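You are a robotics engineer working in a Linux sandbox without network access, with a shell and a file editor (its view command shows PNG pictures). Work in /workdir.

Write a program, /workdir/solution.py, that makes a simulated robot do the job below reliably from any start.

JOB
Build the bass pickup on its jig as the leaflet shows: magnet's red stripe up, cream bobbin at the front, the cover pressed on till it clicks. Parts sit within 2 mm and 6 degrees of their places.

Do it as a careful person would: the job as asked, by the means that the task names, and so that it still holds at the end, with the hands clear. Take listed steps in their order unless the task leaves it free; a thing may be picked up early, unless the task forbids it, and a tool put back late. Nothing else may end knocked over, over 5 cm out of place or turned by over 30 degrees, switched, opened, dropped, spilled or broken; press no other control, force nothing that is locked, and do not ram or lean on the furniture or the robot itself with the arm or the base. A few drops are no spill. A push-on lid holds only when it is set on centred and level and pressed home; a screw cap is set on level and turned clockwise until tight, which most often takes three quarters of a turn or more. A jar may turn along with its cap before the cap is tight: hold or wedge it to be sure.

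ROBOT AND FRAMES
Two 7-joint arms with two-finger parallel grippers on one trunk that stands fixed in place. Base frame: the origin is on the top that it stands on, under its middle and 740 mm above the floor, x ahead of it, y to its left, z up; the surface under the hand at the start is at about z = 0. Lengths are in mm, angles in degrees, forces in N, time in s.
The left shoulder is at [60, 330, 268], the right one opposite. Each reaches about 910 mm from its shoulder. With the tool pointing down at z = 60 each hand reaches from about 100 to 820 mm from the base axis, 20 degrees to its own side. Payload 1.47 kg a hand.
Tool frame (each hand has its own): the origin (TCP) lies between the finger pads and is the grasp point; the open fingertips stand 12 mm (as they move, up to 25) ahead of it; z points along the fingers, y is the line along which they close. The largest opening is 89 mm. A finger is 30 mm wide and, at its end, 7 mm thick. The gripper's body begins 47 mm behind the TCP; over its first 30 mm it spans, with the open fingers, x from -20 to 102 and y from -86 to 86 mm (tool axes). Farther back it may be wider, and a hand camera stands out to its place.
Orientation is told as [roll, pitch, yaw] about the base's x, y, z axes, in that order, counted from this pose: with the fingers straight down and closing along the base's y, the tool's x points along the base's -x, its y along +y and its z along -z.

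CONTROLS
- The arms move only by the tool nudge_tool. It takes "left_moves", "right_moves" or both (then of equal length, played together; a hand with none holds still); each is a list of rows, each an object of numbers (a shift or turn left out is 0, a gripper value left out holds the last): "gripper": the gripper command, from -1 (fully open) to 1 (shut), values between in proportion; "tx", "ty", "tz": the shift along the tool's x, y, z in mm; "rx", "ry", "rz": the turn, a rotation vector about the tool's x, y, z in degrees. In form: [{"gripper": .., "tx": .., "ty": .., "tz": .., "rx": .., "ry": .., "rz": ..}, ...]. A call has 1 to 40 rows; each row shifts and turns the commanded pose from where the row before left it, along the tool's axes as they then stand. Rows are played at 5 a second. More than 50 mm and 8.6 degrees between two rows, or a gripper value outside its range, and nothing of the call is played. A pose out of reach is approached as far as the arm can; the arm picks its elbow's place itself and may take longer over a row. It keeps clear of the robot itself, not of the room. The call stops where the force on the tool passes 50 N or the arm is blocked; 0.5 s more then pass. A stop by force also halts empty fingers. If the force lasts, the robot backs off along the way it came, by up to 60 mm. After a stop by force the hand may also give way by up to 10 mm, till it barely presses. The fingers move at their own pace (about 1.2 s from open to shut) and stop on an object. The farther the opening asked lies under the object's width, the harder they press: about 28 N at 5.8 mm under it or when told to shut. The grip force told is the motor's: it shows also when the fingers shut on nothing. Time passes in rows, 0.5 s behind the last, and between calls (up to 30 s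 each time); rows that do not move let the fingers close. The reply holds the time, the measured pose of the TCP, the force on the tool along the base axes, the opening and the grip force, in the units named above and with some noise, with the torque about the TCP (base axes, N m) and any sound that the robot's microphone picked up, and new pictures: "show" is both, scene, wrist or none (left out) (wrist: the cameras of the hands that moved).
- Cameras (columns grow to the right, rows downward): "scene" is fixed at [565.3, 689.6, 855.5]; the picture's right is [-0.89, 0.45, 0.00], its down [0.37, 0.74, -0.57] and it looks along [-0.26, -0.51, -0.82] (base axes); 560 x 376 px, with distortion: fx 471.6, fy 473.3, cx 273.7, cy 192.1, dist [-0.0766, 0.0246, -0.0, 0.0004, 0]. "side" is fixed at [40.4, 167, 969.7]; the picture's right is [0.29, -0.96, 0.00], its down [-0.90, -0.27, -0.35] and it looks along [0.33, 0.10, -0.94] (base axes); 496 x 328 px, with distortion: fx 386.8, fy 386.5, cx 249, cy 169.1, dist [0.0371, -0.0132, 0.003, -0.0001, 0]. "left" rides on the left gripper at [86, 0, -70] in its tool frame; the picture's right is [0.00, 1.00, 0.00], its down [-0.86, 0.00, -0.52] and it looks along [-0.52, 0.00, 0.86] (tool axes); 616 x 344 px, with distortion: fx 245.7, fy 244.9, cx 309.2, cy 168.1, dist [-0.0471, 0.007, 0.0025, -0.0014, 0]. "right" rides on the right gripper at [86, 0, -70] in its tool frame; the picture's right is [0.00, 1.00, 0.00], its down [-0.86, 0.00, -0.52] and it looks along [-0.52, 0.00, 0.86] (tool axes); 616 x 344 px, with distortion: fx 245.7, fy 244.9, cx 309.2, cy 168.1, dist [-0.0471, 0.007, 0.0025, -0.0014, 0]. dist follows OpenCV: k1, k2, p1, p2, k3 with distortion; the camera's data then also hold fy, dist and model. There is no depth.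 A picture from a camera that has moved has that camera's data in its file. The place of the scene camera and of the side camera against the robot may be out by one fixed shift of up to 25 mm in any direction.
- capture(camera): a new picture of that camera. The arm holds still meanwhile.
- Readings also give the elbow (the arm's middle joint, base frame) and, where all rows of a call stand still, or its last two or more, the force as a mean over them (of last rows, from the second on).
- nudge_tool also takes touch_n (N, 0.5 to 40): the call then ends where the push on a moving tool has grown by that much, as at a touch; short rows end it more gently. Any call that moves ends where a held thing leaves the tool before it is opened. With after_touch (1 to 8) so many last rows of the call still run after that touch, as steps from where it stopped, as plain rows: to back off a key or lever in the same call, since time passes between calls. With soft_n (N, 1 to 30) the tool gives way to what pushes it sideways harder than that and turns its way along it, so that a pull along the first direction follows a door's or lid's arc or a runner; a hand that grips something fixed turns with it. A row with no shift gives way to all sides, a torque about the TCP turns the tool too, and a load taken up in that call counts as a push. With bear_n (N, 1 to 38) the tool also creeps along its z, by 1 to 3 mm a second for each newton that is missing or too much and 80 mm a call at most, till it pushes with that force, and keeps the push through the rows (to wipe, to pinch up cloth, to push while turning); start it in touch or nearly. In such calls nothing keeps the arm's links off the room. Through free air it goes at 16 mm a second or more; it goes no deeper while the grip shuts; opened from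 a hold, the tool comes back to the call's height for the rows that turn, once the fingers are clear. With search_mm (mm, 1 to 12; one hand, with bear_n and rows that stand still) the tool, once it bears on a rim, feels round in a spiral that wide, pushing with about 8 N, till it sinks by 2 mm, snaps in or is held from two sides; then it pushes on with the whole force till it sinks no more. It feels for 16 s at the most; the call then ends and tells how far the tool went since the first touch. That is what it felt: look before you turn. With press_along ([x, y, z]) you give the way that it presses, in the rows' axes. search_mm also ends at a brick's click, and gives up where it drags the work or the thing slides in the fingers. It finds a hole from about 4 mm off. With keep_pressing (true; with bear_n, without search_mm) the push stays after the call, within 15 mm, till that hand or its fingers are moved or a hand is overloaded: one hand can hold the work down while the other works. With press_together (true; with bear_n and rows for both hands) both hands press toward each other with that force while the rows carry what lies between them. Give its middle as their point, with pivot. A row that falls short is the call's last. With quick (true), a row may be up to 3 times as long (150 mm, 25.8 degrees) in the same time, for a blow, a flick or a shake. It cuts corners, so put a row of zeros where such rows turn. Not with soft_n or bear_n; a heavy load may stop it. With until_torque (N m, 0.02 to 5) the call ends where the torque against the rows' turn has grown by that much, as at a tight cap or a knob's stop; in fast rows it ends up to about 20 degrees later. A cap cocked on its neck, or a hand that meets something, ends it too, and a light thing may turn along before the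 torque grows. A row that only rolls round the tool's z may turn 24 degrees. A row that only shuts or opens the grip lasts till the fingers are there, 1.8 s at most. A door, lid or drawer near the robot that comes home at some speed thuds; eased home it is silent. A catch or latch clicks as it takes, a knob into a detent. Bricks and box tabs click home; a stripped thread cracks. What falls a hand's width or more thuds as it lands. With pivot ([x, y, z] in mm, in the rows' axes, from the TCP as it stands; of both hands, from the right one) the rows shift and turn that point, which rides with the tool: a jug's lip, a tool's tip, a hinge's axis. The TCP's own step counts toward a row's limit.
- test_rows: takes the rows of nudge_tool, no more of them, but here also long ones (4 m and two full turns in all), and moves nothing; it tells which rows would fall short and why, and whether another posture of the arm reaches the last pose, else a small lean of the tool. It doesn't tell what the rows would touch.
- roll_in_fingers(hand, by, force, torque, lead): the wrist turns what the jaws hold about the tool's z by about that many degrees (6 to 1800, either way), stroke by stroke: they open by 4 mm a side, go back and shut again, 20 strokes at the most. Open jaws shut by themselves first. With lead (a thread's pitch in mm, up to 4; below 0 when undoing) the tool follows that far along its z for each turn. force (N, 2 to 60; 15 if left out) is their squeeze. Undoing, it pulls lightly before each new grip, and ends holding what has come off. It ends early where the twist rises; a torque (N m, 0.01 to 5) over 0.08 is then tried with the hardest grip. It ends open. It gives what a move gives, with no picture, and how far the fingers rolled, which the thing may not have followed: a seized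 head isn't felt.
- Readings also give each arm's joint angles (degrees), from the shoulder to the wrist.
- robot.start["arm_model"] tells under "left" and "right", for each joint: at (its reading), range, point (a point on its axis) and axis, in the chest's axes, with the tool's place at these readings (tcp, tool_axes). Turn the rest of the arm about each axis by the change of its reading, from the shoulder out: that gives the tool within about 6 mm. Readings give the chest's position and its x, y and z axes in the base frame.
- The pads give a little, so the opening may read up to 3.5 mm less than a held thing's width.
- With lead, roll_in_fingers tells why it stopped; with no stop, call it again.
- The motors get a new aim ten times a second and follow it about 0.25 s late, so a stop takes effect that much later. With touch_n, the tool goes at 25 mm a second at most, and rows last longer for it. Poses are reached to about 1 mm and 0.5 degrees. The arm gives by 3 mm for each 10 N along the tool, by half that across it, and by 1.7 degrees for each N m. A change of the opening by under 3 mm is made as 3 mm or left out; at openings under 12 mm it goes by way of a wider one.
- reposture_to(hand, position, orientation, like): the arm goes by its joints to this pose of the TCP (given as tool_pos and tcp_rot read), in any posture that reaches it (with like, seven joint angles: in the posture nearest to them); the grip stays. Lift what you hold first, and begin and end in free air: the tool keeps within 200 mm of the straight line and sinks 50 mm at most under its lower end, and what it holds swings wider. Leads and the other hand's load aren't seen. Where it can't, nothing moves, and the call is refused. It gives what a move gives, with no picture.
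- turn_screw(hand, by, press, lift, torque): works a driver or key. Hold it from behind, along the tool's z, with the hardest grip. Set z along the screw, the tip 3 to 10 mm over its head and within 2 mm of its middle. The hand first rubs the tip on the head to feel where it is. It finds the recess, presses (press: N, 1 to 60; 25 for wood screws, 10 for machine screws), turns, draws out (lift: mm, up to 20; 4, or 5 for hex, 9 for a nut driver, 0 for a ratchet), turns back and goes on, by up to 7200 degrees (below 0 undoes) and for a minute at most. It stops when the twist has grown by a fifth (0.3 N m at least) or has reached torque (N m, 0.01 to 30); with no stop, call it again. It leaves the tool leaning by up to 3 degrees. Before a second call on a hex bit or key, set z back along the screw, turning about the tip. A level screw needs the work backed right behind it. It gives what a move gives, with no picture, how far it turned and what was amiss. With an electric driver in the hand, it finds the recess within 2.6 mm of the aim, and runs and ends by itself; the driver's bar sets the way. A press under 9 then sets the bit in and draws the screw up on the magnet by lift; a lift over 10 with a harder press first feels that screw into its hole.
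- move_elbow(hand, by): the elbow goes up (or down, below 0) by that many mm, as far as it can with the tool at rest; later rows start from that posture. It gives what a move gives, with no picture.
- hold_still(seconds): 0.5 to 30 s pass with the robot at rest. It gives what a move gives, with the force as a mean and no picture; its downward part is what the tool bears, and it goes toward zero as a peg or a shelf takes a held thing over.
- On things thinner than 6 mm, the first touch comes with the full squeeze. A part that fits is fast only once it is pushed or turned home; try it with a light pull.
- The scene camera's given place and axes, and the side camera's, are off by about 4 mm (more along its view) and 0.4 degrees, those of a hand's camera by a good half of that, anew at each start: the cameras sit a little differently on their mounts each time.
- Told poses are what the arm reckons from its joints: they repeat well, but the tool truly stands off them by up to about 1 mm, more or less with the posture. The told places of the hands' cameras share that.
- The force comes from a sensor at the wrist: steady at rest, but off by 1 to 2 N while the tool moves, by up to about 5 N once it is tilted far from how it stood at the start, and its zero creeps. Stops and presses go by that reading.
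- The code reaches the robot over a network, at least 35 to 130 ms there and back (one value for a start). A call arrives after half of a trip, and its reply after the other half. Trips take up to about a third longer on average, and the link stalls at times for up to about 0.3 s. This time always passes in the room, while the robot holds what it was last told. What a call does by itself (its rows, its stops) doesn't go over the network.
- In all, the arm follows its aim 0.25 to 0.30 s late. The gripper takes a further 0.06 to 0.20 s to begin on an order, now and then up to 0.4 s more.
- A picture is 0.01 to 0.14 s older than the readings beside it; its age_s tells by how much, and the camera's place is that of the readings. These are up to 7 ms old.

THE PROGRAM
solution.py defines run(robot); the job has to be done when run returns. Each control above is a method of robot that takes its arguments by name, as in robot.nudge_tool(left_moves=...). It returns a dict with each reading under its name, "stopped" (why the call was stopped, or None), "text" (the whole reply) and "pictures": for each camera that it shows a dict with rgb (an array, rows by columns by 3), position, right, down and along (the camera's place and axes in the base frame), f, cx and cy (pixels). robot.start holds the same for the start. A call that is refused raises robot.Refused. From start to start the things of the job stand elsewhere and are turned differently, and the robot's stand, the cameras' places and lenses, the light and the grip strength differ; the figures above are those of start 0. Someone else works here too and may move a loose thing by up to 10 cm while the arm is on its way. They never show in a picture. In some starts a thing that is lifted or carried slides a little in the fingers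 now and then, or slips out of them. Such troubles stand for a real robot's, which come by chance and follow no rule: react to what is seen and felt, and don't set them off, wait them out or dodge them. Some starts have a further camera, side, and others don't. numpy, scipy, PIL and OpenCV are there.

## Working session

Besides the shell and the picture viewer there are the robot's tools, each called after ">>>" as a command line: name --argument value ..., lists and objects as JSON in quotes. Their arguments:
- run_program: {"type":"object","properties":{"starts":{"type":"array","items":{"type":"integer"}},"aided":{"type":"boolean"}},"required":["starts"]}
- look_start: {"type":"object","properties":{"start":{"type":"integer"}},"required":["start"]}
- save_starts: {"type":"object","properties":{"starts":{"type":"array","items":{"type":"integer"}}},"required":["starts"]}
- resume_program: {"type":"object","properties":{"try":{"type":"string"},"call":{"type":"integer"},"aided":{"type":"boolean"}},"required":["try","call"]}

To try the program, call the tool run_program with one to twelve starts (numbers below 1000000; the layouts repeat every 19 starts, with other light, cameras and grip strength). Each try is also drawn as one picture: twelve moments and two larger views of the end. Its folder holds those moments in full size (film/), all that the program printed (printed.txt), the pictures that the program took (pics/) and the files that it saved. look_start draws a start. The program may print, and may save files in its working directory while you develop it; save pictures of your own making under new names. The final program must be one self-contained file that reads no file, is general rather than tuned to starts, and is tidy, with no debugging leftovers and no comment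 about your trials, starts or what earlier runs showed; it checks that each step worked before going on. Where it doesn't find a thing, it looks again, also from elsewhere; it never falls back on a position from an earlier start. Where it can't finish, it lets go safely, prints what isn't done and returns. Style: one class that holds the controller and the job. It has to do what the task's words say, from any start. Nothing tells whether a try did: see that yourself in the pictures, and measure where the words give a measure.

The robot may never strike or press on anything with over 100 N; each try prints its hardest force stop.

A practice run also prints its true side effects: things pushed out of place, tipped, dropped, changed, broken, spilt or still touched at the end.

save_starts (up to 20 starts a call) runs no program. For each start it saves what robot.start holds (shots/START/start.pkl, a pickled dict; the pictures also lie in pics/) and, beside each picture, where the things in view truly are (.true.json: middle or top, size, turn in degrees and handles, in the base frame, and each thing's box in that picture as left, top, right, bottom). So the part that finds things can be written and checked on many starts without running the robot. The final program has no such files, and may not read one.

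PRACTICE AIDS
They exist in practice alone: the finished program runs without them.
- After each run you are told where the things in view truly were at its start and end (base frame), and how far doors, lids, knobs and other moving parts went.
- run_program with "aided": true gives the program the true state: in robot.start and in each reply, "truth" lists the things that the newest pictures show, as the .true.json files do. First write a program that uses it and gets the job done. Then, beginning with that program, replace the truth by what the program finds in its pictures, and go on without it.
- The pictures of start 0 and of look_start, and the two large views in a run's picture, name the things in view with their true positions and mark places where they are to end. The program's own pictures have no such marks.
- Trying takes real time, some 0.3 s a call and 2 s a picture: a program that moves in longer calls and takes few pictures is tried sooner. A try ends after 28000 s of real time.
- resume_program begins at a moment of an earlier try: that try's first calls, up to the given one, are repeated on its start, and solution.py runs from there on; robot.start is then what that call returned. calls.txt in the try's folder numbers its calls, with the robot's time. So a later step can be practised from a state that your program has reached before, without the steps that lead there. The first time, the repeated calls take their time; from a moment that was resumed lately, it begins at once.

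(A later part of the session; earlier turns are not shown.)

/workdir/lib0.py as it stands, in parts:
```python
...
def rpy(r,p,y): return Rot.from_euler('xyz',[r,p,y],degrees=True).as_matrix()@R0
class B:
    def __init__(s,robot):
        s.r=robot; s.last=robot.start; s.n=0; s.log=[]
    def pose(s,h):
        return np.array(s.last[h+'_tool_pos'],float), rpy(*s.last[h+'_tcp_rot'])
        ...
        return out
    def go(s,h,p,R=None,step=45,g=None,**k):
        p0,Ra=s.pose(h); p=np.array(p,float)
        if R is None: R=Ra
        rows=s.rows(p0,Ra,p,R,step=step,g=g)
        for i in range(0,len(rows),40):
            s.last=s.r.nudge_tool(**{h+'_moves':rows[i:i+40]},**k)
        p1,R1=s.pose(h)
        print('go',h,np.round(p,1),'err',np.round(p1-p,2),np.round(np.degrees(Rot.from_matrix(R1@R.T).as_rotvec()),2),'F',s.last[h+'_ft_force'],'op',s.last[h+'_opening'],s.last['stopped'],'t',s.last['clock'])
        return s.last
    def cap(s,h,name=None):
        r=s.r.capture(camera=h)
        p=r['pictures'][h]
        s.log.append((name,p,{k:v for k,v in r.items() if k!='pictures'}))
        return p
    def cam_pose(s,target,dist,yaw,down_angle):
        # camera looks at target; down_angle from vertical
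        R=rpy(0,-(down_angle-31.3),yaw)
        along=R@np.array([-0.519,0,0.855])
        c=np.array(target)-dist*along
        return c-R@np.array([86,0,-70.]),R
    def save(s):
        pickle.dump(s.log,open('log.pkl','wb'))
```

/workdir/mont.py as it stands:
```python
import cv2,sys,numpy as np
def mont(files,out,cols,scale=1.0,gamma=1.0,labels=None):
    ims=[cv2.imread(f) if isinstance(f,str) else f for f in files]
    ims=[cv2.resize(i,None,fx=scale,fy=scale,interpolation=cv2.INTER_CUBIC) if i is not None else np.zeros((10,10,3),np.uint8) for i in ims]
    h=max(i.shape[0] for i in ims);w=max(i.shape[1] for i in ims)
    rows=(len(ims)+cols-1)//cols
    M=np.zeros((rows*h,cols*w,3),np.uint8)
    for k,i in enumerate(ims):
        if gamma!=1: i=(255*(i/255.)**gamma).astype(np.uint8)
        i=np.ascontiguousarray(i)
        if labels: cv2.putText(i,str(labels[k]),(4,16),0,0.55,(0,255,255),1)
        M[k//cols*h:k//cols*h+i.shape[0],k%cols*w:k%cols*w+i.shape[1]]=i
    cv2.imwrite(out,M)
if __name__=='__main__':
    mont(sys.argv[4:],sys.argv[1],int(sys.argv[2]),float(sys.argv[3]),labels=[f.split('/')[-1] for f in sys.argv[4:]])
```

>>> run_program --starts '[7]'

```text
start 7: the program ran to its end; ended at 47 s after 58 calls; force stops 0; side effects: none; picture: runs/003_start7/film.png
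truly, at the start (base frame, mm): brass baseplate middle [331.0, 348.0, 9.0], turned 137.0 degrees; bar magnet middle [495.0, 213.0, 3.0], turned 84.0 degrees; cream bobbin middle [551.0, 188.0, 7.0], turned -104.0 degrees; black bobbin middle [484.0, 288.0, 7.0], turned 45.0 degrees; pole piece middle [367.0, -18.0, 13.0], turned 100.0 degrees; pole piece middle [217.0, 6.0, 13.0], turned 12.0 degrees; pole piece middle [262.0, -16.0, 13.0], turned -137.0 degrees; pole piece middle [312.0, 246.0, 13.0], turned -120.0 degrees; pole piece middle [217.0, 335.0, 13.0], turned 100.0 degrees; pole piece middle [247.0, 166.0, 13.0], turned -79.0 degrees; pole piece middle [157.0, 246.0, 13.0], turned 54.0 degrees; pole piece middle [234.0, 212.0, 13.0], turned 115.0 degrees; pickup cover middle [331.0, 70.0, 11.0], turned -7.0 degrees; magnet rest middle [424.0, 127.0, 5.0], turned -135.0 degrees; leaflet middle [611.0, 5.0, 133.0], turned -139.0 degrees; pole rack middle [191.0, 92.0, 7.0], turned -135.0 degrees
truly, at the end (base frame, mm): brass baseplate middle [331.0, 348.0, 9.0], turned 137.0 degrees; bar magnet middle [495.0, 213.0, 3.0], turned 84.0 degrees; cream bobbin middle [551.0, 188.0, 7.0], turned -104.0 degrees; black bobbin middle [484.0, 288.0, 7.0], turned 45.0 degrees; pole piece middle [367.0, -18.0, 13.0], turned 100.0 degrees; pole piece middle [217.0, 6.0, 13.0], turned 12.0 degrees; pole piece middle [262.0, -16.0, 13.0], turned -137.0 degrees; pole piece middle [312.0, 246.0, 13.0], turned -120.0 degrees; pole piece middle [217.0, 335.0, 13.0], turned 100.0 degrees; pole piece middle [247.0, 166.0, 13.0], turned -79.0 degrees; pole piece middle [157.0, 246.0, 13.0], turned 54.0 degrees; pole piece middle [234.0, 212.0, 13.0], turned 115.0 degrees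; pickup cover middle [331.0, 70.0, 11.0], turned -7.0 degrees; magnet rest middle [424.0, 127.0, 5.0], turned -135.0 degrees; pole rack middle [191.0, 92.0, 7.0], turned -135.0 degrees; leaflet middle [611.0, 5.0, 133.0], turned -139.0 degrees
.3] [ 0.   0.  -0.4] F [-0.3, 0.1, 0.0] op 88.9 None t 20.1
go left [340. 200. 100.] err [0.5 0.5 0.6] [0.  0.  0.2] F [0.0, -0.1, -0.2] op 88.9 None t 20.9
go left [340. 200. 100.] err [-0.1 -0.5 -0.4] [0.  0.  0.2] F [0.1, -0.2, -0.1] op 88.9 None t 21.7
tz10 23.1 [339.8, 199.5, 89.6] [0.1, 0.0, 0.1] [-0.2, 0.0, -0.1] 88.9 0.0 None
tz-10 24.6 [339.4, 199.9, 99.9] [0.0, 0.0, 0.1] [-0.4, -0.4, 0.0] 88.9 0.1 None
tz10 26.0 [340.0, 200.0, 89.8] [0.0, 0.0, 0.1] [-0.1, -0.1, 0.1] 88.9 0.0 None
tz-10 27.4 [339.8, 199.9, 99.9] [0.0, 0.0, 0.1] [0.1, -0.1, -0.1] 88.9 0.0 None
left hand would fall short: row 1 (row 1: the arm would meet the other arm; short by 507.0 mm and 0.0 degrees; no clear posture reaches the last pose from here)
{'stopped': None, 'text': 'every row is in reach', 'every row is in reach': '', 'pictures': {}}
go left [340. 130. 130.] err [ 0.1 10.7 -5.2] [ 0.1 -0.  -0.2] F [0.2, -0.1, -0.1] op 88.9 None t 28.6
go right [ 330. -150.  340.] err [-0.1 -0.3  0.5] [ 0.1 -0.1  0. ] F [0.1, 0.1, 0.0] op 88.9 None t 30.4
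go right [320.  -49.2 276.7] err [ -2.   -25.06   8.92] [ -8.92   8.01 -20.03] F [0.3, 0.2, 0.4] op 88.9 stopped in row 12 (right hand): the arm was blocked (forearm on something outside); the commanded pose is now the measured one t 33.8
go left [340. 130. 130.] err [-0.3  0.1 -0.1] [0.  0.  0.1] F [-0.6, 0.3, -0.1] op 46.0 None t 34.7
go right [340.   48.  164.6] err [ -19.2  -119.43  114.83] [-18.49   9.02 -19.12] F [0.2, 0.0, 0.0] op 88.9 stopped in row 2 (right hand): the arm was blocked (forearm on something outside); the commanded pose is now the measured one t 37.9
go left [340. 130. 130.] err [-0.4  0.4  1.2] [ 8.00e-02 -8.00e-02 -8.76e+01] F [0.0, 0.0, 0.1] op 0.0 stopped in row 2 (right hand): the arm was blocked (forearm on something outside); the commanded pose is now the measured one t 38.9
g0.75 40.2 [339.5, 130.6, 131.2] [0.0, -0.1, 2.4] [0.0, 0.0, 0.1] 10.9 0.1 None
g0.50 41.4 [339.5, 130.6, 131.2] [0.0, -0.1, 2.4] [-0.3, 0.0, 0.0] 21.8 0.1 None
g0.00 42.8 [339.5, 130.6, 131.2] [0.0, -0.1, 2.4] [0.0, -0.1, 0.0] 44.9 0.1 None
g-0.50 44.2 [339.5, 130.6, 131.2] [0.0, -0.1, 2.4] [-0.1, -0.2, 0.0] 66.7 0.1 None
g-1.00 45.6 [339.5, 130.6, 131.2] [0.0, -0.1, 2.4] [0.0, -0.3, 0.0] 88.9 0.1 None
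go right [320.  -85.7 266. ] err [-3.2  14.26  9.34] [-14.05   7.05 -18.73] F [0.4, -0.2, -0.2] op 88.9 stopped in row 2 (right hand): the arm was blocked (forearm on something outside); the commanded pose is now the measured one t 47.0
```

```bash
cd /workdir; head -62 runs/003_start7/printed.txt | cut -c1-200; python3 -c "
from mont import *
import glob
f=sorted(glob.glob('runs/003_start7/pics/*right.png'))
print(f); print(sorted(glob.glob('runs/003_start7/film/*')))
mont([f[1],f[3],sorted(glob.glob('runs/003_start7/film/*'))[-3],sorted(glob.glob('runs/003_start7/film/*'))[-1]],'view/a.png',2,1,0.8)
"
```

```text
go left [340. 200. 100.] err [-0.4 -0.5 -0.1] [0.2 0.  0.2] F [0.2, 0.1, 0.2] op 88.9 None t 2.8
clock: 2.8
left_tool_pos: [339.6, 199.5, 99.9]
left_tcp_rot: [0.2, 0.0, 0.2]
left_ft_force: [0.2, 0.1, 0.2]
left_wrist_torque: [-0.02, 0.02, 0.0]
left_opening: 88.9
left_grip_force: 0.1
left_joint angles: [-38.2, -41.4, 66.4, 155.9, 47.7, 54.8, 169.3]
left_elbow: [-49.9, 182.0, 502.1]
right_tool_pos: [388.3, 52.5, 279.5]
right_tcp_rot: [0.0, 0.0, 0.0]
right_ft_force: [0.2, 0.0, -0.1]
right_wrist_torque: [0.01, 0.02, 0.0]
right_opening: 88.9
right_grip_force: 0.0
right_joint angles: [46.4, 5.1, 3.2, 102.4, -0.3, 72.5, -130.4]
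right_elbow: [112.0, -271.9, 555.0]
left joints allow a turn about the tool's z of: [360.0, -20.0]
chest position: [0.1, -0.1, 268.0]
chest axes: [[1.0, 0.0, 0.0], [0.0, 1.0, 0.0], [0.0, 0.0, 1.0]]
hold 3.9 [339.7, 199.6, 100.0] [0.0, 0.0, 0.2] [0.1, 0.0, 0.0] 88.9 0.1 None
hold 4.9 [339.8, 199.5, 100.0] [0.0, 0.0, 0.1] [0.1, -0.1, 0.3] 88.9 0.0 None
hold 6.0 [339.8, 199.6, 100.0] [0.0, 0.0, 0.1] [0.3, -0.1, 0.0] 88.9 0.1 None
zero 6.8 [339.8, 199.6, 100.0] [0.0, 0.0, 0.1] [0.3, -0.1, 0.2] 88.9 0.2 None
zero 7.7 [339.8, 199.6, 100.0] [0.0, 0.0, 0.1] [0.1, 0.0, 0.3] 88.9 0.1 None
zero 8.5 [339.8, 199.6, 100.0] [0.0, 0.0, 0.1] [0.0, 0.0, 0.1] 88.9 0.0 None
ty.3 9.3 [339.8, 199.6, 100.0] [0.0, 0.0, 0.1] [0.0, 0.1, 0.0] 88.9 0.1 None
ty.3 10.1 [340.0, 200.4, 100.1] [0.0, 0.0, 0.1] [0.1, -0.2, 0.1] 88.9 0.1 None
ty.3 11.0 [340.0, 200.4, 100.1] [0.0, 0.0, 0.1] [0.1, -0.2, -0.1] 88.9 0.0 None
ty.3 11.8 [340.0, 200.4, 100.1] [0.0, 0.0, 0.1] [0.0, -0.3, 0.0] 88.9 0.1 None
ty.3 12.6 [340.0, 200.4, 100.1] [0.0, 0.0, 0.1] [0.1, -0.1, 0.1] 88.9 0.0 None
ty.3 13.4 [340.6, 201.4, 100.0] [0.0, 0.0, 0.2] [-0.1, -0.2, -0.2] 88.9 0.1 None
ty-.3 14.3 [340.6, 201.4, 100.0] [0.0, 0.0, 0.1] [-0.1, -0.2, 0.0] 88.9 0.0 None
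ty-.3 15.1 [340.0, 200.3, 99.8] [0.0, 0.0, 0.1] [-0.1, -0.2, -0.3] 88.9 0.0 None
ty-.3 15.9 [340.1, 200.4, 99.8] [0.0, 0.0, 0.1] [-0.2, -0.3, -0.3] 88.9 0.0 None
ty-.3 16.8 [340.1, 200.4, 99.8] [0.0, 0.0, 0.1] [-0.2, -0.2, -0.1] 88.9 0.1 None
ty-.3 17.6 [340.0, 200.4, 99.8] [0.0, 0.0, 0.1] [-0.2, -0.4, -0.2] 88.9 0.1 None
ty-.3 18.4 [339.6, 199.5, 99.8] [0.1, 0.0, 0.1] [-0.1, 0.0, -0.2] 88.9 0.1 None
go left [340. 200. 100.] err [0.1 0.4 0. ] [0.  0.  0.2] F [-0.1, -0.4, -0.1] op 88.9 None t 19.2
go left [340. 200. 100.] err [-0.1 -0.6 -0.3] [ 0.   0.  -0.4] F [-0.3, 0.1, 0.0] op 88.9 None t 20.1
go left [340. 200. 100.] err [0.5 0.5 0.6] [0.  0.  0.2] F [0.0, -0.1, -0.2] op 88.9 None t 20.9
go left [340. 200. 100.] err [-0.1 -0.5 -0.4] [0.  0.  0.2] F [0.1, -0.2, -0.1] op 88.9 None t 21.7
tz10 23.1 [339.8, 199.5, 89.6] [0.1, 0.0, 0.1] [-0.2, 0.0, -0.1] 88.9 0.0 None
tz-10 24.6 [339.4, 199.9, 99.9] [0.0, 0.0, 0.1] [-0.4, -0.4, 0.0] 88.9 0.1 None
tz10 26.0 [340.0, 200.0, 89.8] [0.0, 0.0, 0.1] [-0.1, -0.1, 0.1] 88.9 0.0 None
tz-10 27.4 [339.8, 199.9, 99.9] [0.0, 0.0, 0.1] [0.1, -0.1, -0.1] 88.9 0.0 None
left hand would fall short: row 1 (row 1: the arm would meet the other arm; short by 507.0 mm and 0.0 degrees; no clear posture reaches the last pose from here)
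{'stopped': None, 'text': 'every row is in reach', 'every row is in reach': '', 'pictures': {}}
go left [340. 130. 130.] err [ 0.1 10.7 -5.2] [ 0.1 -0.  -0.2] F [0.2, -0.1, -0.1] op 88.9 None t 28.6
go right [ 330. -150.  340.] err [-0.1 -0.3  0.5] [ 0.1 -0.1  0. ] F [0.1, 0.1, 0.0] op 88.9 None t 30.4
go right [320.  -49.2 276.7] err [ -2.   -25.06   8.92] [ -8.92   8.01 -20.03] F [0.3, 0.2, 0.4] op 88.9 stopped in row 12 (right hand): the arm was blocked (forearm on something outside); the command
go left [340. 130. 130.] err [-0.3  0.1 -0.1] [0.  0.  0.1] F [-0.6, 0.3, -0.1] op 46.0 None t 34.7
go right [340.   48.  164.6] err [ -19.2  -119.43  114.83] [-18.49   9.02 -19.12] F [0.2, 0.0, 0.0] op 88.9 stopped in row 2 (right hand): the arm was blocked (forearm on something outside); the comma
go left [340. 130. 130.] err [-0.4  0.4  1.2] [ 8.00e-02 -8.00e-02 -8.76e+01] F [0.0, 0.0, 0.1] op 0.0 stopped in row 2 (right hand): the arm was blocked (forearm on something outside); the commanded 
g0.75 40.2 [339.5, 130.6, 131.2] [0.0, -0.1, 2.4] [0.0, 0.0, 0.1] 10.9 0.1 None
g0.50 41.4 [339.5, 130.6, 131.2] [0.0, -0.1, 2.4] [-0.3, 0.0, 0.0] 21.8 0.1 None
g0.00 42.8 [339.5, 130.6, 131.2] [0.0, -0.1, 2.4] [0.0, -0.1, 0.0] 44.9 0.1 None
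g-0.50 44.2 [339.5, 130.6, 131.2] [0.0, -0.1, 2.4] [-0.1, -0.2, 0.0] 66.7 0.1 None
g-1.00 45.6 [339.5, 130.6, 131.2] [0.0, -0.1, 2.4] [0.0, -0.3, 0.0] 88.9 0.1 None
go right [320.  -85.7 266. ] err [-3.2  14.26  9.34] [-14.05   7.05 -18.73] F [0.4, -0.2, -0.2] op 88.9 stopped in row 2 (right hand): the arm was blocked (forearm on something outside); the commanded
['runs/003_start7/pics/000_right.png', 'runs/003_start7/pics/039_right.png', 'runs/003_start7/pics/042_right.png', 'runs/003_start7/pics/045_right.png', 'runs/003_start7/pics/048_right.png', 'runs/003_start7/pics/050_right.png', 'runs/003_start7/pics/053_right.png', 'runs/003_start7/pics/056_right.png', 'runs/003_start7/pics/060_right.png', 'runs/003_start7/pics/063_right.png', 'runs/003_start7/pics/066_right.png']
['runs/003_start7/film/00_0s.png', 'runs/003_start7/film/01_6s.png', 'runs/003_start7/film/02_12s.png', 'runs/003_start7/film/03_12s.png', 'runs/003_start7/film/04_18s.png', 'runs/003_start7/film/05_23s.png', 'runs/003_start7/film/06_29s.png', 'runs/003_start7/film/07_34s.png', 'runs/003_start7/film/08_39s.png', 'runs/003_start7/film/09_39s.png', 'runs/003_start7/film/10_44s.png', 'runs/003_start7/film/11_47s.png']
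```

View /workdir/runs/003_start7/film.png

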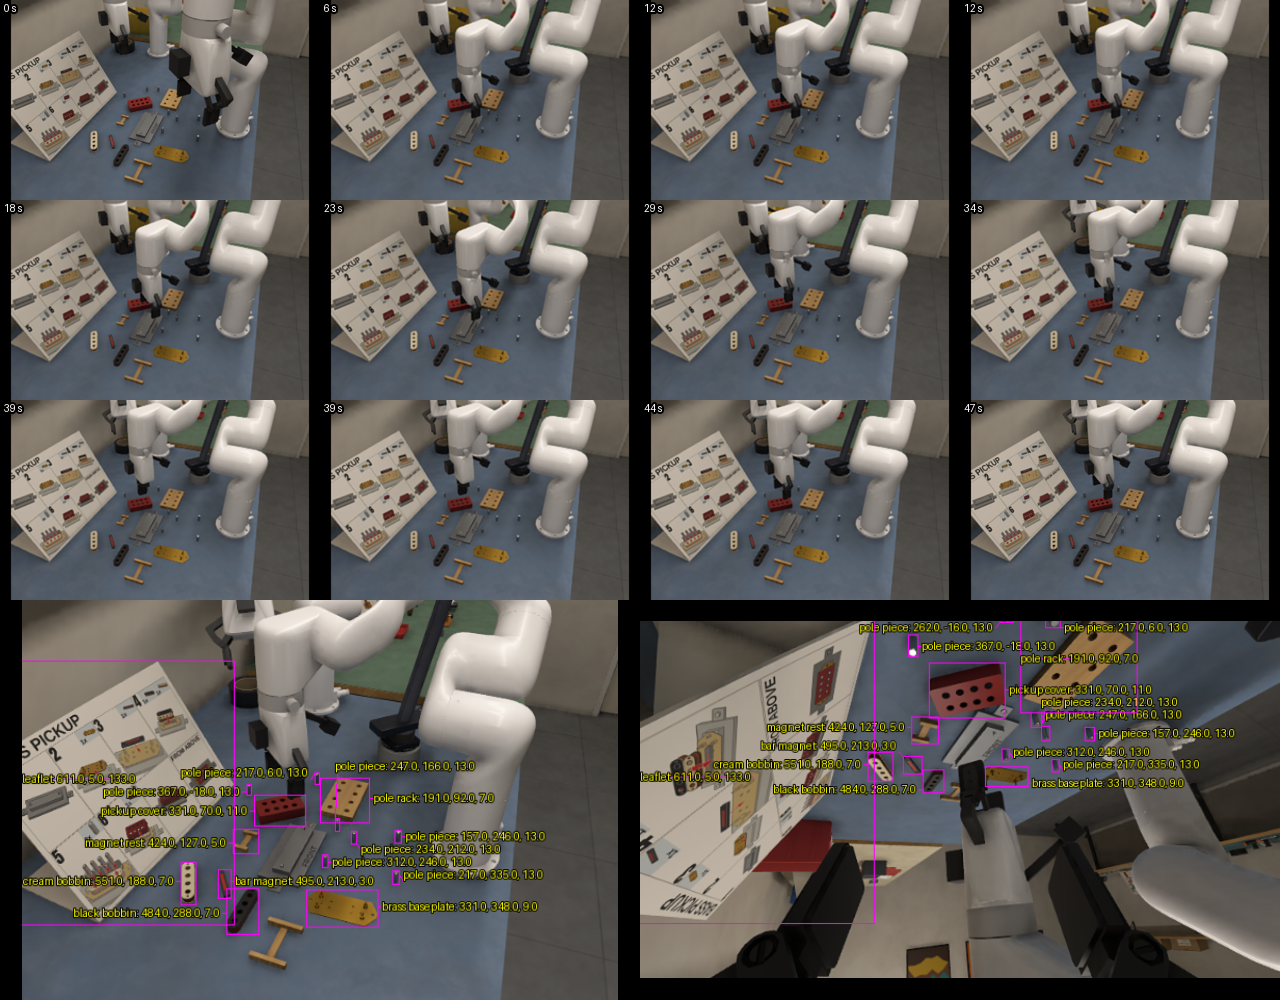

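```bash
cd /workdir; python3 - <<'E'
s=open('lib0.py').read()
s=s.replace("s.log=[]","s.log=[]; s.cmd={h:s.pose(h) for h in ('left','right')}")
s=s.replace("p0,Ra=s.pose(h); p=np.array(p,float)","p0,Ra=s.cmd[h]; p=np.array(p,float)")
s=s.replace("        p1,R1=s.pose(h)\n        print","        p1,R1=s.pose(h); s.cmd[h]=(p,R) if not s.last['stopped'] else (p1,R1)\n        if not quiet: print")
s=s.replace("g=None,**k):\n        p0","g=None,quiet=False,**k):\n        p0")
open('lib0.py','w').write(s)
E
cat lib0.py > solution.py; cat >> solution.py <<'E'
def run(robot):
    b=B(robot)
    def pr(tag): 
        L=b.last; print(tag,L['left_tool_pos'],L['left_tcp_rot'],L['left_joint angles'])
    b.go('left',[340,200,100],rpy(0,0,-45))
    for ax in range(2):
        for i in list(range(25))+list(range(25,0,-3)):
            p=np.array([340,200,100.]); p[ax]+=0.1*i
            b.go('left',p,quiet=True); pr(str(np.round(p,1)))
    b.go('left',[400,300,330],rpy(0,0,-45))
    for yaw in (-45,-90):
        b.go('left',[400,300,400],rpy(0,-55,yaw)); b.cap('left')
    # look at the right hand with the left camera
    b.go('right',[340,0,170],rpy(0,0,0))
    p,R=b.cam_pose([330,0,240],330,-90,80); b.go('left',p,R); b.cap('left')
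    b.go('right',[340,0,170],rpy(0,0,90)); b.cap('left')
    b.go('right',[340,0,170],rpy(0,0,45)); b.cap('left')
    b.go('right',[340,0,170],rpy(0,0,90))
    p,R=b.cam_pose([340,0,170],230,-90,85); b.go('left',p,R); b.cap('left')
    for g in (-0.5,0,0.5,0.78,1):
        b.last=robot.nudge_tool(right_moves=[{'gripper':g}]); print(g,b.last['right_opening']); b.cap('right'); b.cap('left')
    b.go('right',[340,0,170],rpy(0,0,0))
    p,R=b.cam_pose([340,0,160],180,-90,85); b.go('left',p,R); b.cap('left')
    b.save()
E
```

```text
(no output)
```

>>> run_program --starts '[7]'

```text
start 7: the program ran to its end; ended at 90 s after 102 calls; force stops 0; side effects: none; picture: runs/004_start7/film.png
truly, at the start (base frame, mm): brass baseplate middle [331.0, 348.0, 9.0], turned 137.0 degrees; bar magnet middle [495.0, 213.0, 3.0], turned 84.0 degrees; cream bobbin middle [551.0, 188.0, 7.0], turned -104.0 degrees; black bobbin middle [484.0, 288.0, 7.0], turned 45.0 degrees; pole piece middle [367.0, -18.0, 13.0], turned 100.0 degrees; pole piece middle [217.0, 6.0, 13.0], turned 12.0 degrees; pole piece middle [262.0, -16.0, 13.0], turned -137.0 degrees; pole piece middle [312.0, 246.0, 13.0], turned -120.0 degrees; pole piece middle [217.0, 335.0, 13.0], turned 100.0 degrees; pole piece middle [247.0, 166.0, 13.0], turned -79.0 degrees; pole piece middle [157.0, 246.0, 13.0], turned 54.0 degrees; pole piece middle [234.0, 212.0, 13.0], turned 115.0 degrees; pickup cover middle [331.0, 70.0, 11.0], turned -7.0 degrees; magnet rest middle [424.0, 127.0, 5.0], turned -135.0 degrees; leaflet middle [611.0, 5.0, 133.0], turned -139.0 degrees; pole rack middle [191.0, 92.0, 7.0], turned -135.0 degrees
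truly, at the end (base frame, mm): brass baseplate middle [331.0, 348.0, 9.0], turned 137.0 degrees; bar magnet middle [495.0, 213.0, 3.0], turned 84.0 degrees; cream bobbin middle [551.0, 188.0, 7.0], turned -104.0 degrees; black bobbin middle [484.0, 288.0, 7.0], turned 45.0 degrees; pole piece middle [367.0, -18.0, 13.0], turned 100.0 degrees; pole piece middle [217.0, 6.0, 13.0], turned 12.0 degrees; pole piece middle [262.0, -16.0, 13.0], turned -137.0 degrees; pole piece middle [312.0, 246.0, 13.0], turned -120.0 degrees; pole piece middle [217.0, 335.0, 13.0], turned 100.0 degrees; pole piece middle [247.0, 166.0, 13.0], turned -79.0 degrees; pole piece middle [157.0, 246.0, 13.0], turned 54.0 degrees; pole piece middle [234.0, 212.0, 13.0], turned 115.0 degrees; pickup cover middle [331.0, 70.0, 11.0], turned -7.0 degrees; magnet rest middle [424.0, 127.0, 5.0], turned -135.0 degrees; pole rack middle [191.0, 92.0, 7.0], turned -135.0 degrees; leaflet middle [611.0, 5.0, 133.0], turned -139.0 degrees
[-15.1, -24.4, 42.4, 158.5, 24.0, 42.7, 141.4]
[340.  202.2 100. ] [340.8, 202.8, 99.9] [0.1, 0.1, -45.1] [-15.1, -24.4, 42.4, 158.5, 24.0, 42.7, 141.4]
[340.  202.3 100. ] [340.8, 202.8, 99.9] [0.1, 0.1, -45.1] [-15.1, -24.4, 42.4, 158.5, 24.0, 42.7, 141.4]
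[340.  202.4 100. ] [341.1, 203.7, 99.9] [0.1, 0.1, -45.0] [-15.2, -24.3, 42.3, 158.5, 23.9, 42.7, 141.3]
[340.  202.5 100. ] [341.1, 203.7, 99.9] [0.1, 0.1, -45.1] [-15.2, -24.3, 42.3, 158.5, 23.9, 42.7, 141.3]
[340.  202.2 100. ] [341.1, 203.6, 99.9] [0.1, 0.1, -45.1] [-15.2, -24.3, 42.3, 158.5, 23.9, 42.7, 141.3]
[340.  201.9 100. ] [340.9, 202.8, 100.0] [0.1, 0.1, -45.1] [-15.1, -24.4, 42.4, 158.5, 24.0, 42.7, 141.4]
[340.  201.6 100. ] [341.0, 202.9, 100.1] [0.1, 0.1, -45.1] [-15.1, -24.4, 42.4, 158.5, 24.0, 42.7, 141.4]
[340.  201.3 100. ] [341.0, 202.9, 100.1] [0.1, 0.1, -45.1] [-15.1, -24.4, 42.4, 158.5, 24.0, 42.7, 141.4]
[340. 201. 100.] [341.0, 202.8, 100.1] [0.1, 0.1, -45.1] [-15.1, -24.4, 42.4, 158.5, 24.0, 42.7, 141.4]
[340.  200.7 100. ] [341.2, 201.4, 100.0] [0.1, 0.1, -45.1] [-15.1, -24.1, 42.6, 158.3, 23.9, 42.6, 141.7]
[340.  200.4 100. ] [341.2, 201.4, 100.0] [0.1, 0.1, -45.1] [-15.1, -24.1, 42.6, 158.3, 23.9, 42.6, 141.7]
[340.  200.1 100. ] [341.2, 201.4, 100.0] [0.1, 0.1, -45.1] [-15.1, -24.1, 42.6, 158.3, 23.9, 42.6, 141.7]
go left [400. 300. 330.] err [ 0.9  1.3 -0.1] [0. 0. 0.] F [-0.2, -0.4, -0.1] op 88.9 None t 60.9
go left [400. 300. 400.] err [ 0.2  1.1 -0.3] [0. 0. 0.] F [-0.2, -0.1, -0.7] op 88.9 None t 62.9
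go left [400. 300. 400.] err [ 0.8  1.8 -0.5] [-0.3  -0.06  0.08] F [0.5, 0.1, -0.1] op 88.9 None t 64.9
go right [340.   0. 170.] err [-0.2  0.1 -0.1] [ 0.  -0.1  0. ] F [0.0, -0.2, 0.3] op 88.9 None t 66.2
go left [330.  215.7 316. ] err [ 1.1   1.04 -0.46] [-0.1   0.2  -0.03] F [0.3, 0.1, 0.0] op 88.9 None t 67.7
go right [340.   0. 170.] err [0.2 0.5 0.9] [0.2 0.2 0.2] F [-0.1, -0.1, 0.2] op 88.9 None t 72.6
go right [340.   0. 170.] err [ 0.1 -0.5  0.4] [-0.21  0.07  0.1 ] F [0.0, 0.5, 0.0] op 88.9 None t 74.5
go right [340.   0. 170.] err [0.2 0.5 0.6] [-0.   0.1  0.3] F [0.1, 0.1, 0.3] op 88.9 None t 76.4
go left [340.  121.8 218.1] err [ 0.7   1.27 -0.48] [0.1  0.12 0.14] F [0.0, 0.1, -0.1] op 88.9 None t 77.8
-0.5 66.7
0 44.1
0.5 21.8
0.78 10.1
1 0.0
go right [340.   0. 170.] err [ 0.5  0.4 -0.3] [-0.2 -0.   0.1] F [0.1, -0.2, -0.1] op 0.0 None t 88.5
go left [340.   72.  203.7] err [ 0.8   1.19 -0.29] [0.1  0.18 0.26] F [0.2, 0.3, -0.2] op 88.9 None t 89.5
```

```bash
cd /workdir; cat runs/004_start7/printed.txt | cut -c1-150; python3 -c "
from mont import *
import glob
f=sorted(glob.glob('runs/004_start7/pics/*left.png'))
print(len(f))
mont([cv2.imread(x)[::-1,::-1] for x in [f[1],f[2],f[3],f[4],f[5],f[6],f[-2],f[-1]]],'view/a.png',2,1.2,0.7)
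"
```

```text
go left [340. 200. 100.] err [-0.6 -0.3  0.2] [ 0.21  0.07 -0.1 ] F [0.2, 0.0, 0.1] op 88.9 None t 2.8
[340. 200. 100.] [339.7, 200.0, 100.4] [0.1, 0.1, -45.1] [-14.8, -24.5, 42.6, 158.4, 24.2, 42.9, 141.8]
[340.1 200.  100. ] [339.7, 199.9, 100.4] [0.1, 0.1, -45.1] [-14.8, -24.5, 42.6, 158.4, 24.2, 42.9, 141.8]
[340.2 200.  100. ] [339.7, 200.0, 100.4] [0.1, 0.1, -45.1] [-14.8, -24.5, 42.6, 158.4, 24.2, 42.9, 141.8]
[340.3 200.  100. ] [339.7, 199.9, 100.4] [0.1, 0.1, -45.1] [-14.8, -24.5, 42.6, 158.4, 24.2, 42.9, 141.8]
[340.4 200.  100. ] [340.3, 199.4, 100.4] [0.1, 0.1, -45.1] [-14.9, -24.3, 42.7, 158.2, 24.1, 42.8, 141.9]
[340.5 200.  100. ] [340.3, 199.5, 100.4] [0.1, 0.1, -45.1] [-14.9, -24.3, 42.7, 158.2, 24.1, 42.8, 141.9]
[340.6 200.  100. ] [340.3, 199.4, 100.4] [0.1, 0.1, -45.1] [-14.9, -24.3, 42.7, 158.2, 24.1, 42.8, 141.9]
[340.7 200.  100. ] [340.3, 199.4, 100.4] [0.1, 0.1, -45.1] [-14.9, -24.3, 42.7, 158.2, 24.1, 42.8, 141.9]
[340.8 200.  100. ] [341.0, 200.6, 100.2] [0.1, 0.1, -45.0] [-15.0, -24.2, 42.6, 158.3, 24.0, 42.7, 141.8]
[340.9 200.  100. ] [341.0, 200.6, 100.2] [0.1, 0.1, -45.1] [-15.0, -24.2, 42.6, 158.3, 24.0, 42.7, 141.8]
[341. 200. 100.] [341.0, 200.6, 100.3] [0.1, 0.1, -45.1] [-15.0, -24.3, 42.6, 158.3, 24.0, 42.7, 141.8]
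[341.1 200.  100. ] [342.0, 199.9, 100.3] [0.1, 0.1, -45.1] [-15.2, -24.0, 42.8, 158.1, 23.9, 42.7, 141.9]
[341.2 200.  100. ] [342.0, 200.0, 100.3] [0.1, 0.1, -45.1] [-15.2, -24.0, 42.7, 158.1, 23.9, 42.7, 141.9]
[341.3 200.  100. ] [342.0, 200.0, 100.3] [0.1, 0.1, -45.1] [-15.2, -24.0, 42.7, 158.1, 23.9, 42.7, 141.9]
[341.4 200.  100. ] [342.0, 199.9, 100.3] [0.1, 0.1, -45.1] [-15.2, -24.0, 42.7, 158.1, 23.9, 42.7, 141.9]
[341.5 200.  100. ] [342.0, 200.0, 100.3] [0.1, 0.1, -45.1] [-15.2, -24.0, 42.7, 158.1, 23.9, 42.7, 141.9]
[341.6 200.  100. ] [342.0, 200.0, 100.3] [0.1, 0.1, -45.1] [-15.2, -24.0, 42.7, 158.1, 23.9, 42.7, 141.9]
[341.7 200.  100. ] [342.0, 199.9, 100.3] [0.1, 0.1, -45.1] [-15.2, -24.0, 42.7, 158.1, 23.9, 42.7, 141.9]
[341.8 200.  100. ] [342.0, 200.0, 100.3] [0.1, 0.1, -45.1] [-15.2, -24.0, 42.7, 158.1, 23.9, 42.7, 141.9]
[341.9 200.  100. ] [342.7, 199.8, 100.3] [0.1, 0.1, -45.1] [-15.3, -23.7, 42.9, 157.9, 23.7, 42.6, 142.0]
[342. 200. 100.] [342.7, 199.8, 100.4] [0.1, 0.1, -45.1] [-15.3, -23.8, 42.9, 157.9, 23.7, 42.6, 142.0]
[342.1 200.  100. ] [342.7, 199.8, 100.4] [0.1, 0.1, -45.1] [-15.3, -23.8, 42.9, 157.9, 23.7, 42.6, 142.0]
[342.2 200.  100. ] [342.7, 199.8, 100.4] [0.1, 0.1, -45.1] [-15.3, -23.8, 42.9, 157.9, 23.7, 42.6, 142.0]
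[342.3 200.  100. ] [342.7, 199.8, 100.4] [0.1, 0.1, -45.1] [-15.3, -23.8, 42.9, 157.9, 23.7, 42.6, 142.0]
[342.4 200.  100. ] [342.7, 199.8, 100.4] [0.1, 0.1, -45.1] [-15.3, -23.8, 42.9, 157.9, 23.7, 42.6, 142.0]
[342.5 200.  100. ] [343.0, 200.6, 100.3] [0.1, 0.1, -45.1] [-15.4, -23.7, 42.8, 157.9, 23.6, 42.6, 141.9]
[342.2 200.  100. ] [343.0, 200.5, 100.2] [0.1, 0.1, -45.1] [-15.4, -23.7, 42.8, 157.9, 23.6, 42.6, 141.9]
[341.9 200.  100. ] [343.0, 200.6, 100.2] [0.1, 0.1, -45.1] [-15.4, -23.7, 42.8, 157.9, 23.6, 42.6, 141.9]
[341.6 200.  100. ] [342.6, 199.7, 100.3] [0.1, 0.1, -45.1] [-15.3, -23.8, 42.9, 157.9, 23.7, 42.6, 142.0]
[341.3 200.  100. ] [342.7, 199.8, 100.3] [0.1, 0.1, -45.1] [-15.3, -23.8, 42.9, 157.9, 23.7, 42.6, 142.0]
[341. 200. 100.] [341.7, 200.3, 100.1] [0.1, 0.1, -45.1] [-15.2, -24.0, 42.7, 158.1, 23.9, 42.6, 141.9]
[340.7 200.  100. ] [341.8, 200.3, 100.0] [0.1, 0.1, -45.1] [-15.2, -24.0, 42.8, 158.1, 23.9, 42.6, 141.9]
[340.4 200.  100. ] [341.8, 200.3, 100.0] [0.1, 0.1, -45.1] [-15.2, -24.0, 42.8, 158.1, 23.9, 42.6, 141.9]
[340.1 200.  100. ] [341.8, 200.3, 100.0] [0.1, 0.1, -45.1] [-15.2, -24.0, 42.8, 158.1, 23.9, 42.6, 141.9]
[340. 200. 100.] [340.9, 200.3, 100.2] [0.1, 0.1, -45.0] [-15.0, -24.2, 42.6, 158.3, 24.0, 42.7, 141.8]
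[340.  200.1 100. ] [340.8, 200.3, 100.2] [0.1, 0.1, -45.1] [-15.0, -24.2, 42.7, 158.3, 24.0, 42.7, 141.8]
[340.  200.2 100. ] [340.9, 200.3, 100.2] [0.1, 0.1, -45.1] [-15.0, -24.2, 42.7, 158.3, 24.0, 42.7, 141.8]
[340.  200.3 100. ] [340.9, 200.3, 100.2] [0.1, 0.1, -45.1] [-15.0, -24.2, 42.7, 158.3, 24.0, 42.7, 141.8]
[340.  200.4 100. ] [340.9, 200.3, 100.2] [0.1, 0.1, -45.1] [-15.0, -24.2, 42.7, 158.3, 24.0, 42.7, 141.8]
[340.  200.5 100. ] [340.9, 200.3, 100.2] [0.1, 0.1, -45.1] [-15.0, -24.2, 42.7, 158.3, 24.0, 42.7, 141.8]
[340.  200.6 100. ] [340.9, 200.3, 100.2] [0.1, 0.1, -45.1] [-15.0, -24.2, 42.7, 158.3, 24.0, 42.7, 141.8]
[340.  200.7 100. ] [340.9, 200.3, 100.2] [0.1, 0.1, -45.1] [-15.0, -24.2, 42.7, 158.3, 24.0, 42.7, 141.8]
[340.  200.8 100. ] [341.4, 201.4, 100.1] [0.1, 0.1, -45.0] [-15.1, -24.2, 42.5, 158.3, 23.9, 42.7, 141.6]
[340.  200.9 100. ] [341.4, 201.3, 100.1] [0.1, 0.1, -45.1] [-15.1, -24.2, 42.6, 158.3, 23.9, 42.7, 141.7]
[340. 201. 100.] [341.4, 201.3, 100.1] [0.1, 0.1, -45.1] [-15.1, -24.2, 42.6, 158.3, 23.9, 42.7, 141.7]
[340.  201.1 100. ] [341.4, 201.3, 100.1] [0.1, 0.1, -45.1] [-15.1, -24.2, 42.6, 158.3, 23.9, 42.7, 141.7]
[340.  201.2 100. ] [341.4, 201.3, 100.1] [0.1, 0.1, -45.1] [-15.1, -24.2, 42.6, 158.3, 23.9, 42.7, 141.7]
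[340.  201.3 100. ] [341.4, 201.3, 100.1] [0.1, 0.1, -45.1] [-15.1, -24.2, 42.6, 158.3, 23.9, 42.7, 141.7]
[340.  201.4 100. ] [341.4, 201.3, 100.1] [0.1, 0.1, -45.1] [-15.1, -24.2, 42.6, 158.3, 23.9, 42.7, 141.7]
[340.  201.5 100. ] [341.4, 201.3, 100.1] [0.1, 0.1, -45.1] [-15.1, -24.2, 42.6, 158.3, 23.9, 42.7, 141.7]
[340.  201.6 100. ] [340.8, 202.9, 99.9] [0.1, 0.1, -45.0] [-15.1, -24.4, 42.3, 158.5, 24.0, 42.7, 141.4]
[340.  201.7 100. ] [340.8, 202.8, 99.9] [0.1, 0.1, -45.1] [-15.1, -24.4, 42.4, 158.5, 24.0, 42.7, 141.4]
[340.  201.8 100. ] [340.8, 202.8, 99.9] [0.1, 0.1, -45.1] [-15.1, -24.4, 42.4, 158.5, 24.0, 42.7, 141.4]
[340.  201.9 100. ] [340.8, 202.8, 99.9] [0.1, 0.1, -45.1] [-15.1, -24.4, 42.4, 158.5, 24.0, 42.7, 141.4]
[340. 202. 100.] [340.8, 202.8, 99.9] [0.1, 0.1, -45.1] [-15.1, -24.4, 42.4, 158.5, 24.0, 42.7, 141.4]
[340.  202.1 100. ] [340.8, 202.8, 99.9] [0.1, 0.1, -45.1] [-15.1, -24.4, 42.4, 158.5, 24.0, 42.7, 141.4]
[340.  202.2 100. ] [340.8, 202.8, 99.9] [0.1, 0.1, -45.1] [-15.1, -24.4, 42.4, 158.5, 24.0, 42.7, 141.4]
[340.  202.3 100. ] [340.8, 202.8, 99.9] [0.1, 0.1, -45.1] [-15.1, -24.4, 42.4, 158.5, 24.0, 42.7, 141.4]
[340.  202.4 100. ] [341.1, 203.7, 99.9] [0.1, 0.1, -45.0] [-15.2, -24.3, 42.3, 158.5, 23.9, 42.7, 141.3]
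[340.  202.5 100. ] [341.1, 203.7, 99.9] [0.1, 0.1, -45.1] [-15.2, -24.3, 42.3, 158.5, 23.9, 42.7, 141.3]
[340.  202.2 100. ] [341.1, 203.6, 99.9] [0.1, 0.1, -45.1] [-15.2, -24.3, 42.3, 158.5, 23.9, 42.7, 141.3]
[340.  201.9 100. ] [340.9, 202.8, 100.0] [0.1, 0.1, -45.1] [-15.1, -24.4, 42.4, 158.5, 24.0, 42.7, 141.4]
[340.  201.6 100. ] [341.0, 202.9, 100.1] [0.1, 0.1, -45.1] [-15.1, -24.4, 42.4, 158.5, 24.0, 42.7, 141.4]
[340.  201.3 100. ] [341.0, 202.9, 100.1] [0.1, 0.1, -45.1] [-15.1, -24.4, 42.4, 158.5, 24.0, 42.7, 141.4]
[340. 201. 100.] [341.0, 202.8, 100.1] [0.1, 0.1, -45.1] [-15.1, -24.4, 42.4, 158.5, 24.0, 42.7, 141.4]
[340.  200.7 100. ] [341.2, 201.4, 100.0] [0.1, 0.1, -45.1] [-15.1, -24.1, 42.6, 158.3, 23.9, 42.6, 141.7]
[340.  200.4 100. ] [341.2, 201.4, 100.0] [0.1, 0.1, -45.1] [-15.1, -24.1, 42.6, 158.3, 23.9, 42.6, 141.7]
[340.  200.1 100. ] [341.2, 201.4, 100.0] [0.1, 0.1, -45.1] [-15.1, -24.1, 42.6, 158.3, 23.9, 42.6, 141.7]
go left [400. 300. 330.] err [ 0.9  1.3 -0.1] [0. 0. 0.] F [-0.2, -0.4, -0.1] op 88.9 None t 60.9
go left [400. 300. 400.] err [ 0.2  1.1 -0.3] [0. 0. 0.] F [-0.2, -0.1, -0.7] op 88.9 None t 62.9
go left [400. 300. 400.] err [ 0.8  1.8 -0.5] [-0.3  -0.06  0.08] F [0.5, 0.1, -0.1] op 88.9 None t 64.9
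go right [340.   0. 170.] err [-0.2  0.1 -0.1] [ 0.  -0.1  0. ] F [0.0, -0.2, 0.3] op 88.9 None t 66.2
go left [330.  215.7 316. ] err [ 1.1   1.04 -0.46] [-0.1   0.2  -0.03] F [0.3, 0.1, 0.0] op 88.9 None t 67.7
go right [340.   0. 170.] err [0.2 0.5 0.9] [0.2 0.2 0.2] F [-0.1, -0.1, 0.2] op 88.9 None t 72.6
go right [340.   0. 170.] err [ 0.1 -0.5  0.4] [-0.21  0.07  0.1 ] F [0.0, 0.5, 0.0] op 88.9 None t 74.5
go right [340.   0. 170.] err [0.2 0.5 0.6] [-0.   0.1  0.3] F [0.1, 0.1, 0.3] op 88.9 None t 76.4
go left [340.  121.8 218.1] err [ 0.7   1.27 -0.48] [0.1  0.12 0.14] F [0.0, 0.1, -0.1] op 88.9 None t 77.8
-0.5 66.7
0 44.1
0.5 21.8
0.78 10.1
1 0.0
go right [340.   0. 170.] err [ 0.5  0.4 -0.3] [-0.2 -0.   0.1] F [0.1, -0.2, -0.1] op 0.0 None t 88.5
go left [340.   72.  203.7] err [ 0.8   1.19 -0.29] [0.1  0.18 0.26] F [0.2, 0.3, -0.2] op 88.9 None t 89.5
13
```

View /workdir/view/a.png

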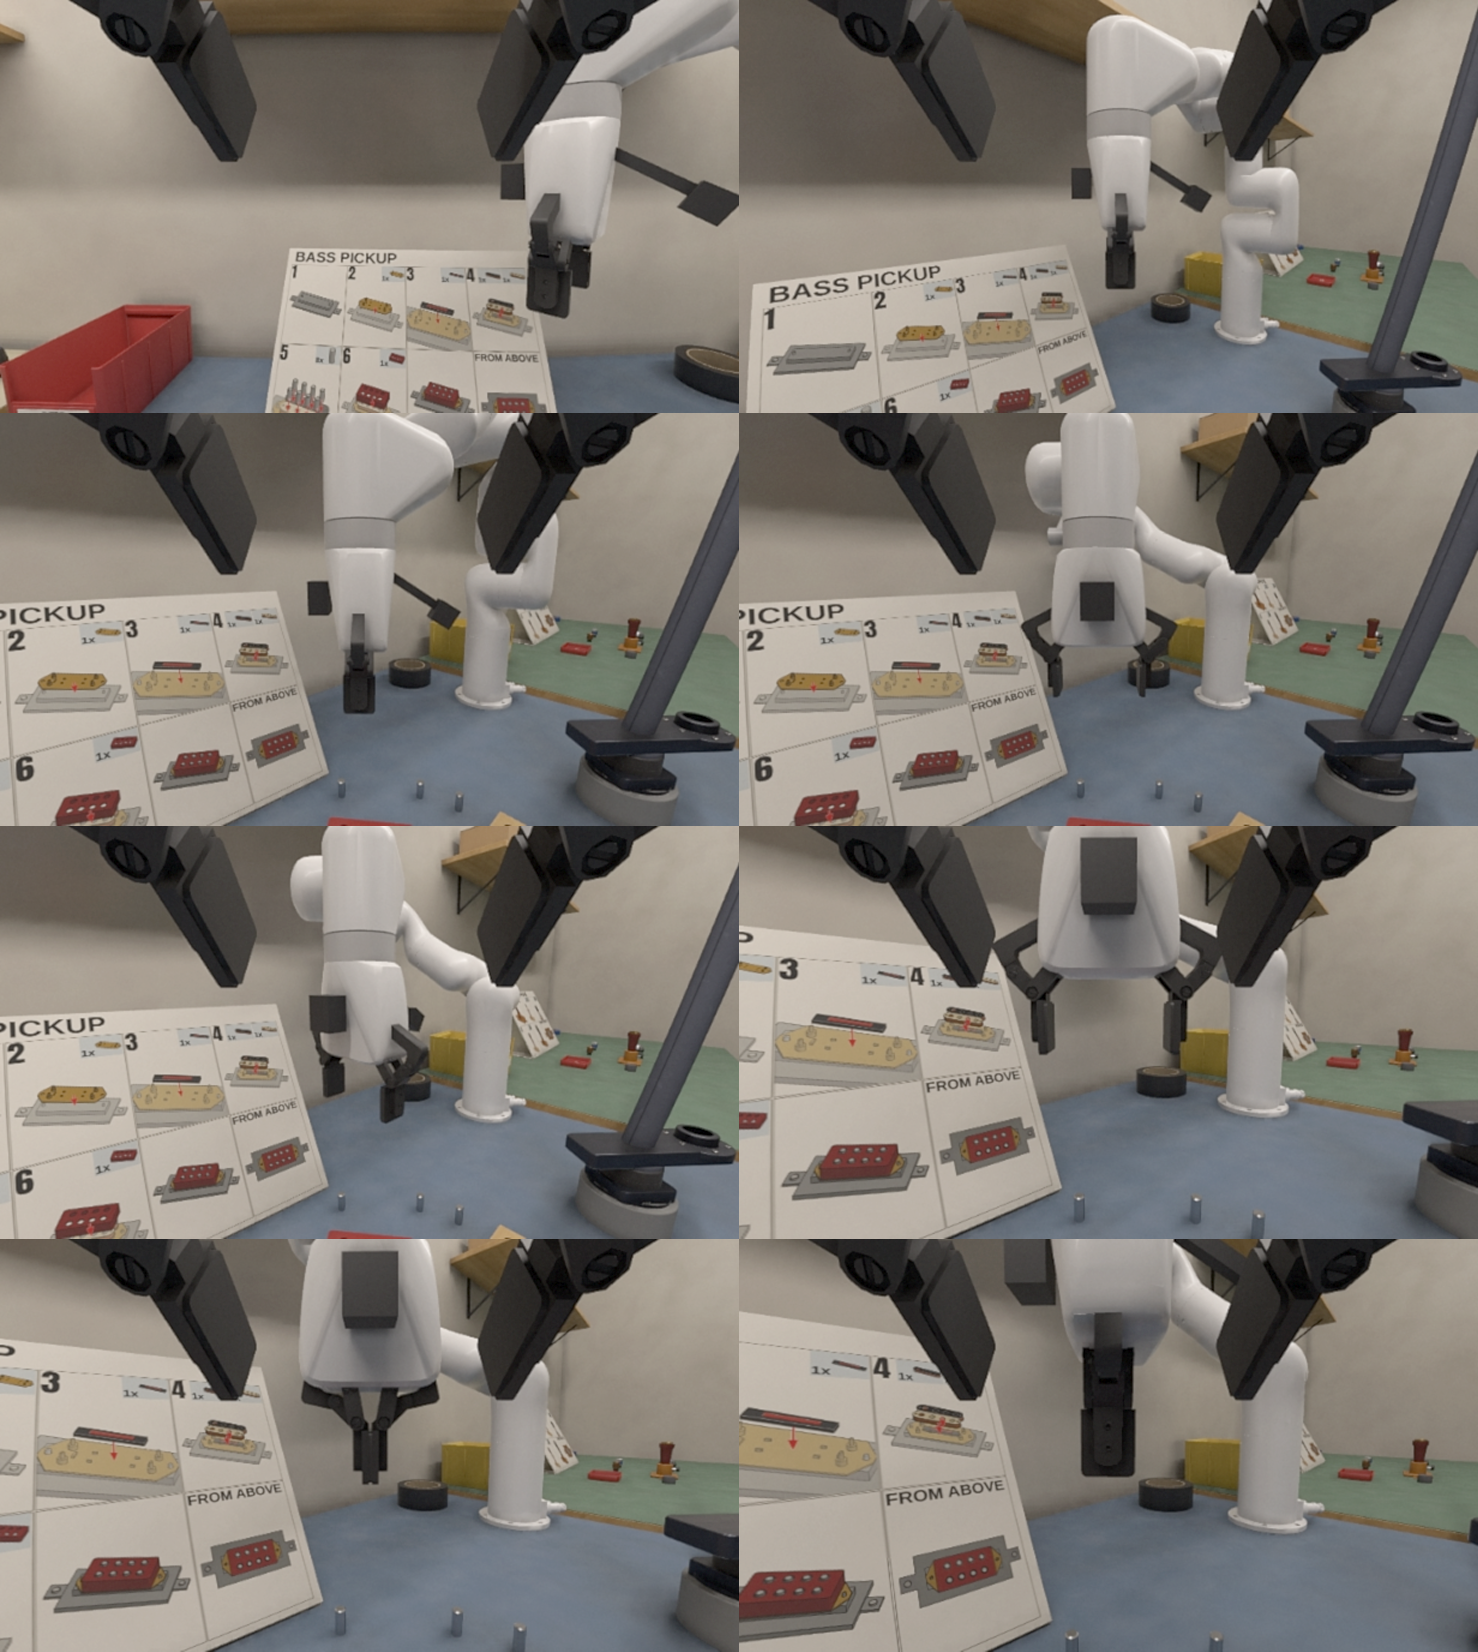

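```bash
cd /workdir
cat lib0.py > solution.py; cat >> solution.py <<'E'
def run(robot):
    b=B(robot); out=[]
    def st(tag,row,**k):
        L=robot.nudge_tool(left_moves=row if isinstance(row,list) else [row],**k); out.append((tag,row,L['left_tool_pos'],L['left_tcp_rot'],L['left_joint angles'],L['clock'])); return L
    b.go('left',[340,200,100],rpy(0,0,0))
    for j in range(8):
        for i in range(12):
            st('grid',{'ty':0.3 if j%2==0 else -0.3})
        st('grid',{'tx':0.3})
    for rep in range(2):
        for i in range(12): st('z',{'tz':0.5})
        st('z',{'tz':-6})
    for i in range(10): st('rz',{'rz':0.04})
    for i in range(10): st('rz',{'rz':0.1})
    for i in range(10): st('rx',{'rx':0.1})
    for i in range(8): st('touch',{'tz':0.5},touch_n=3)
    for i in range(8): st('soft',{'tz':0.5},soft_n=3)
    for i in range(8): st('softy',{'ty':0.2},soft_n=3)
    for i in range(6): st('bear',{},bear_n=1)
    for i in range(6): st('beary',{'ty':0.2},bear_n=1)
    pickle.dump(out,open('out.pkl','wb'))
E
```

```text
(no output)
```

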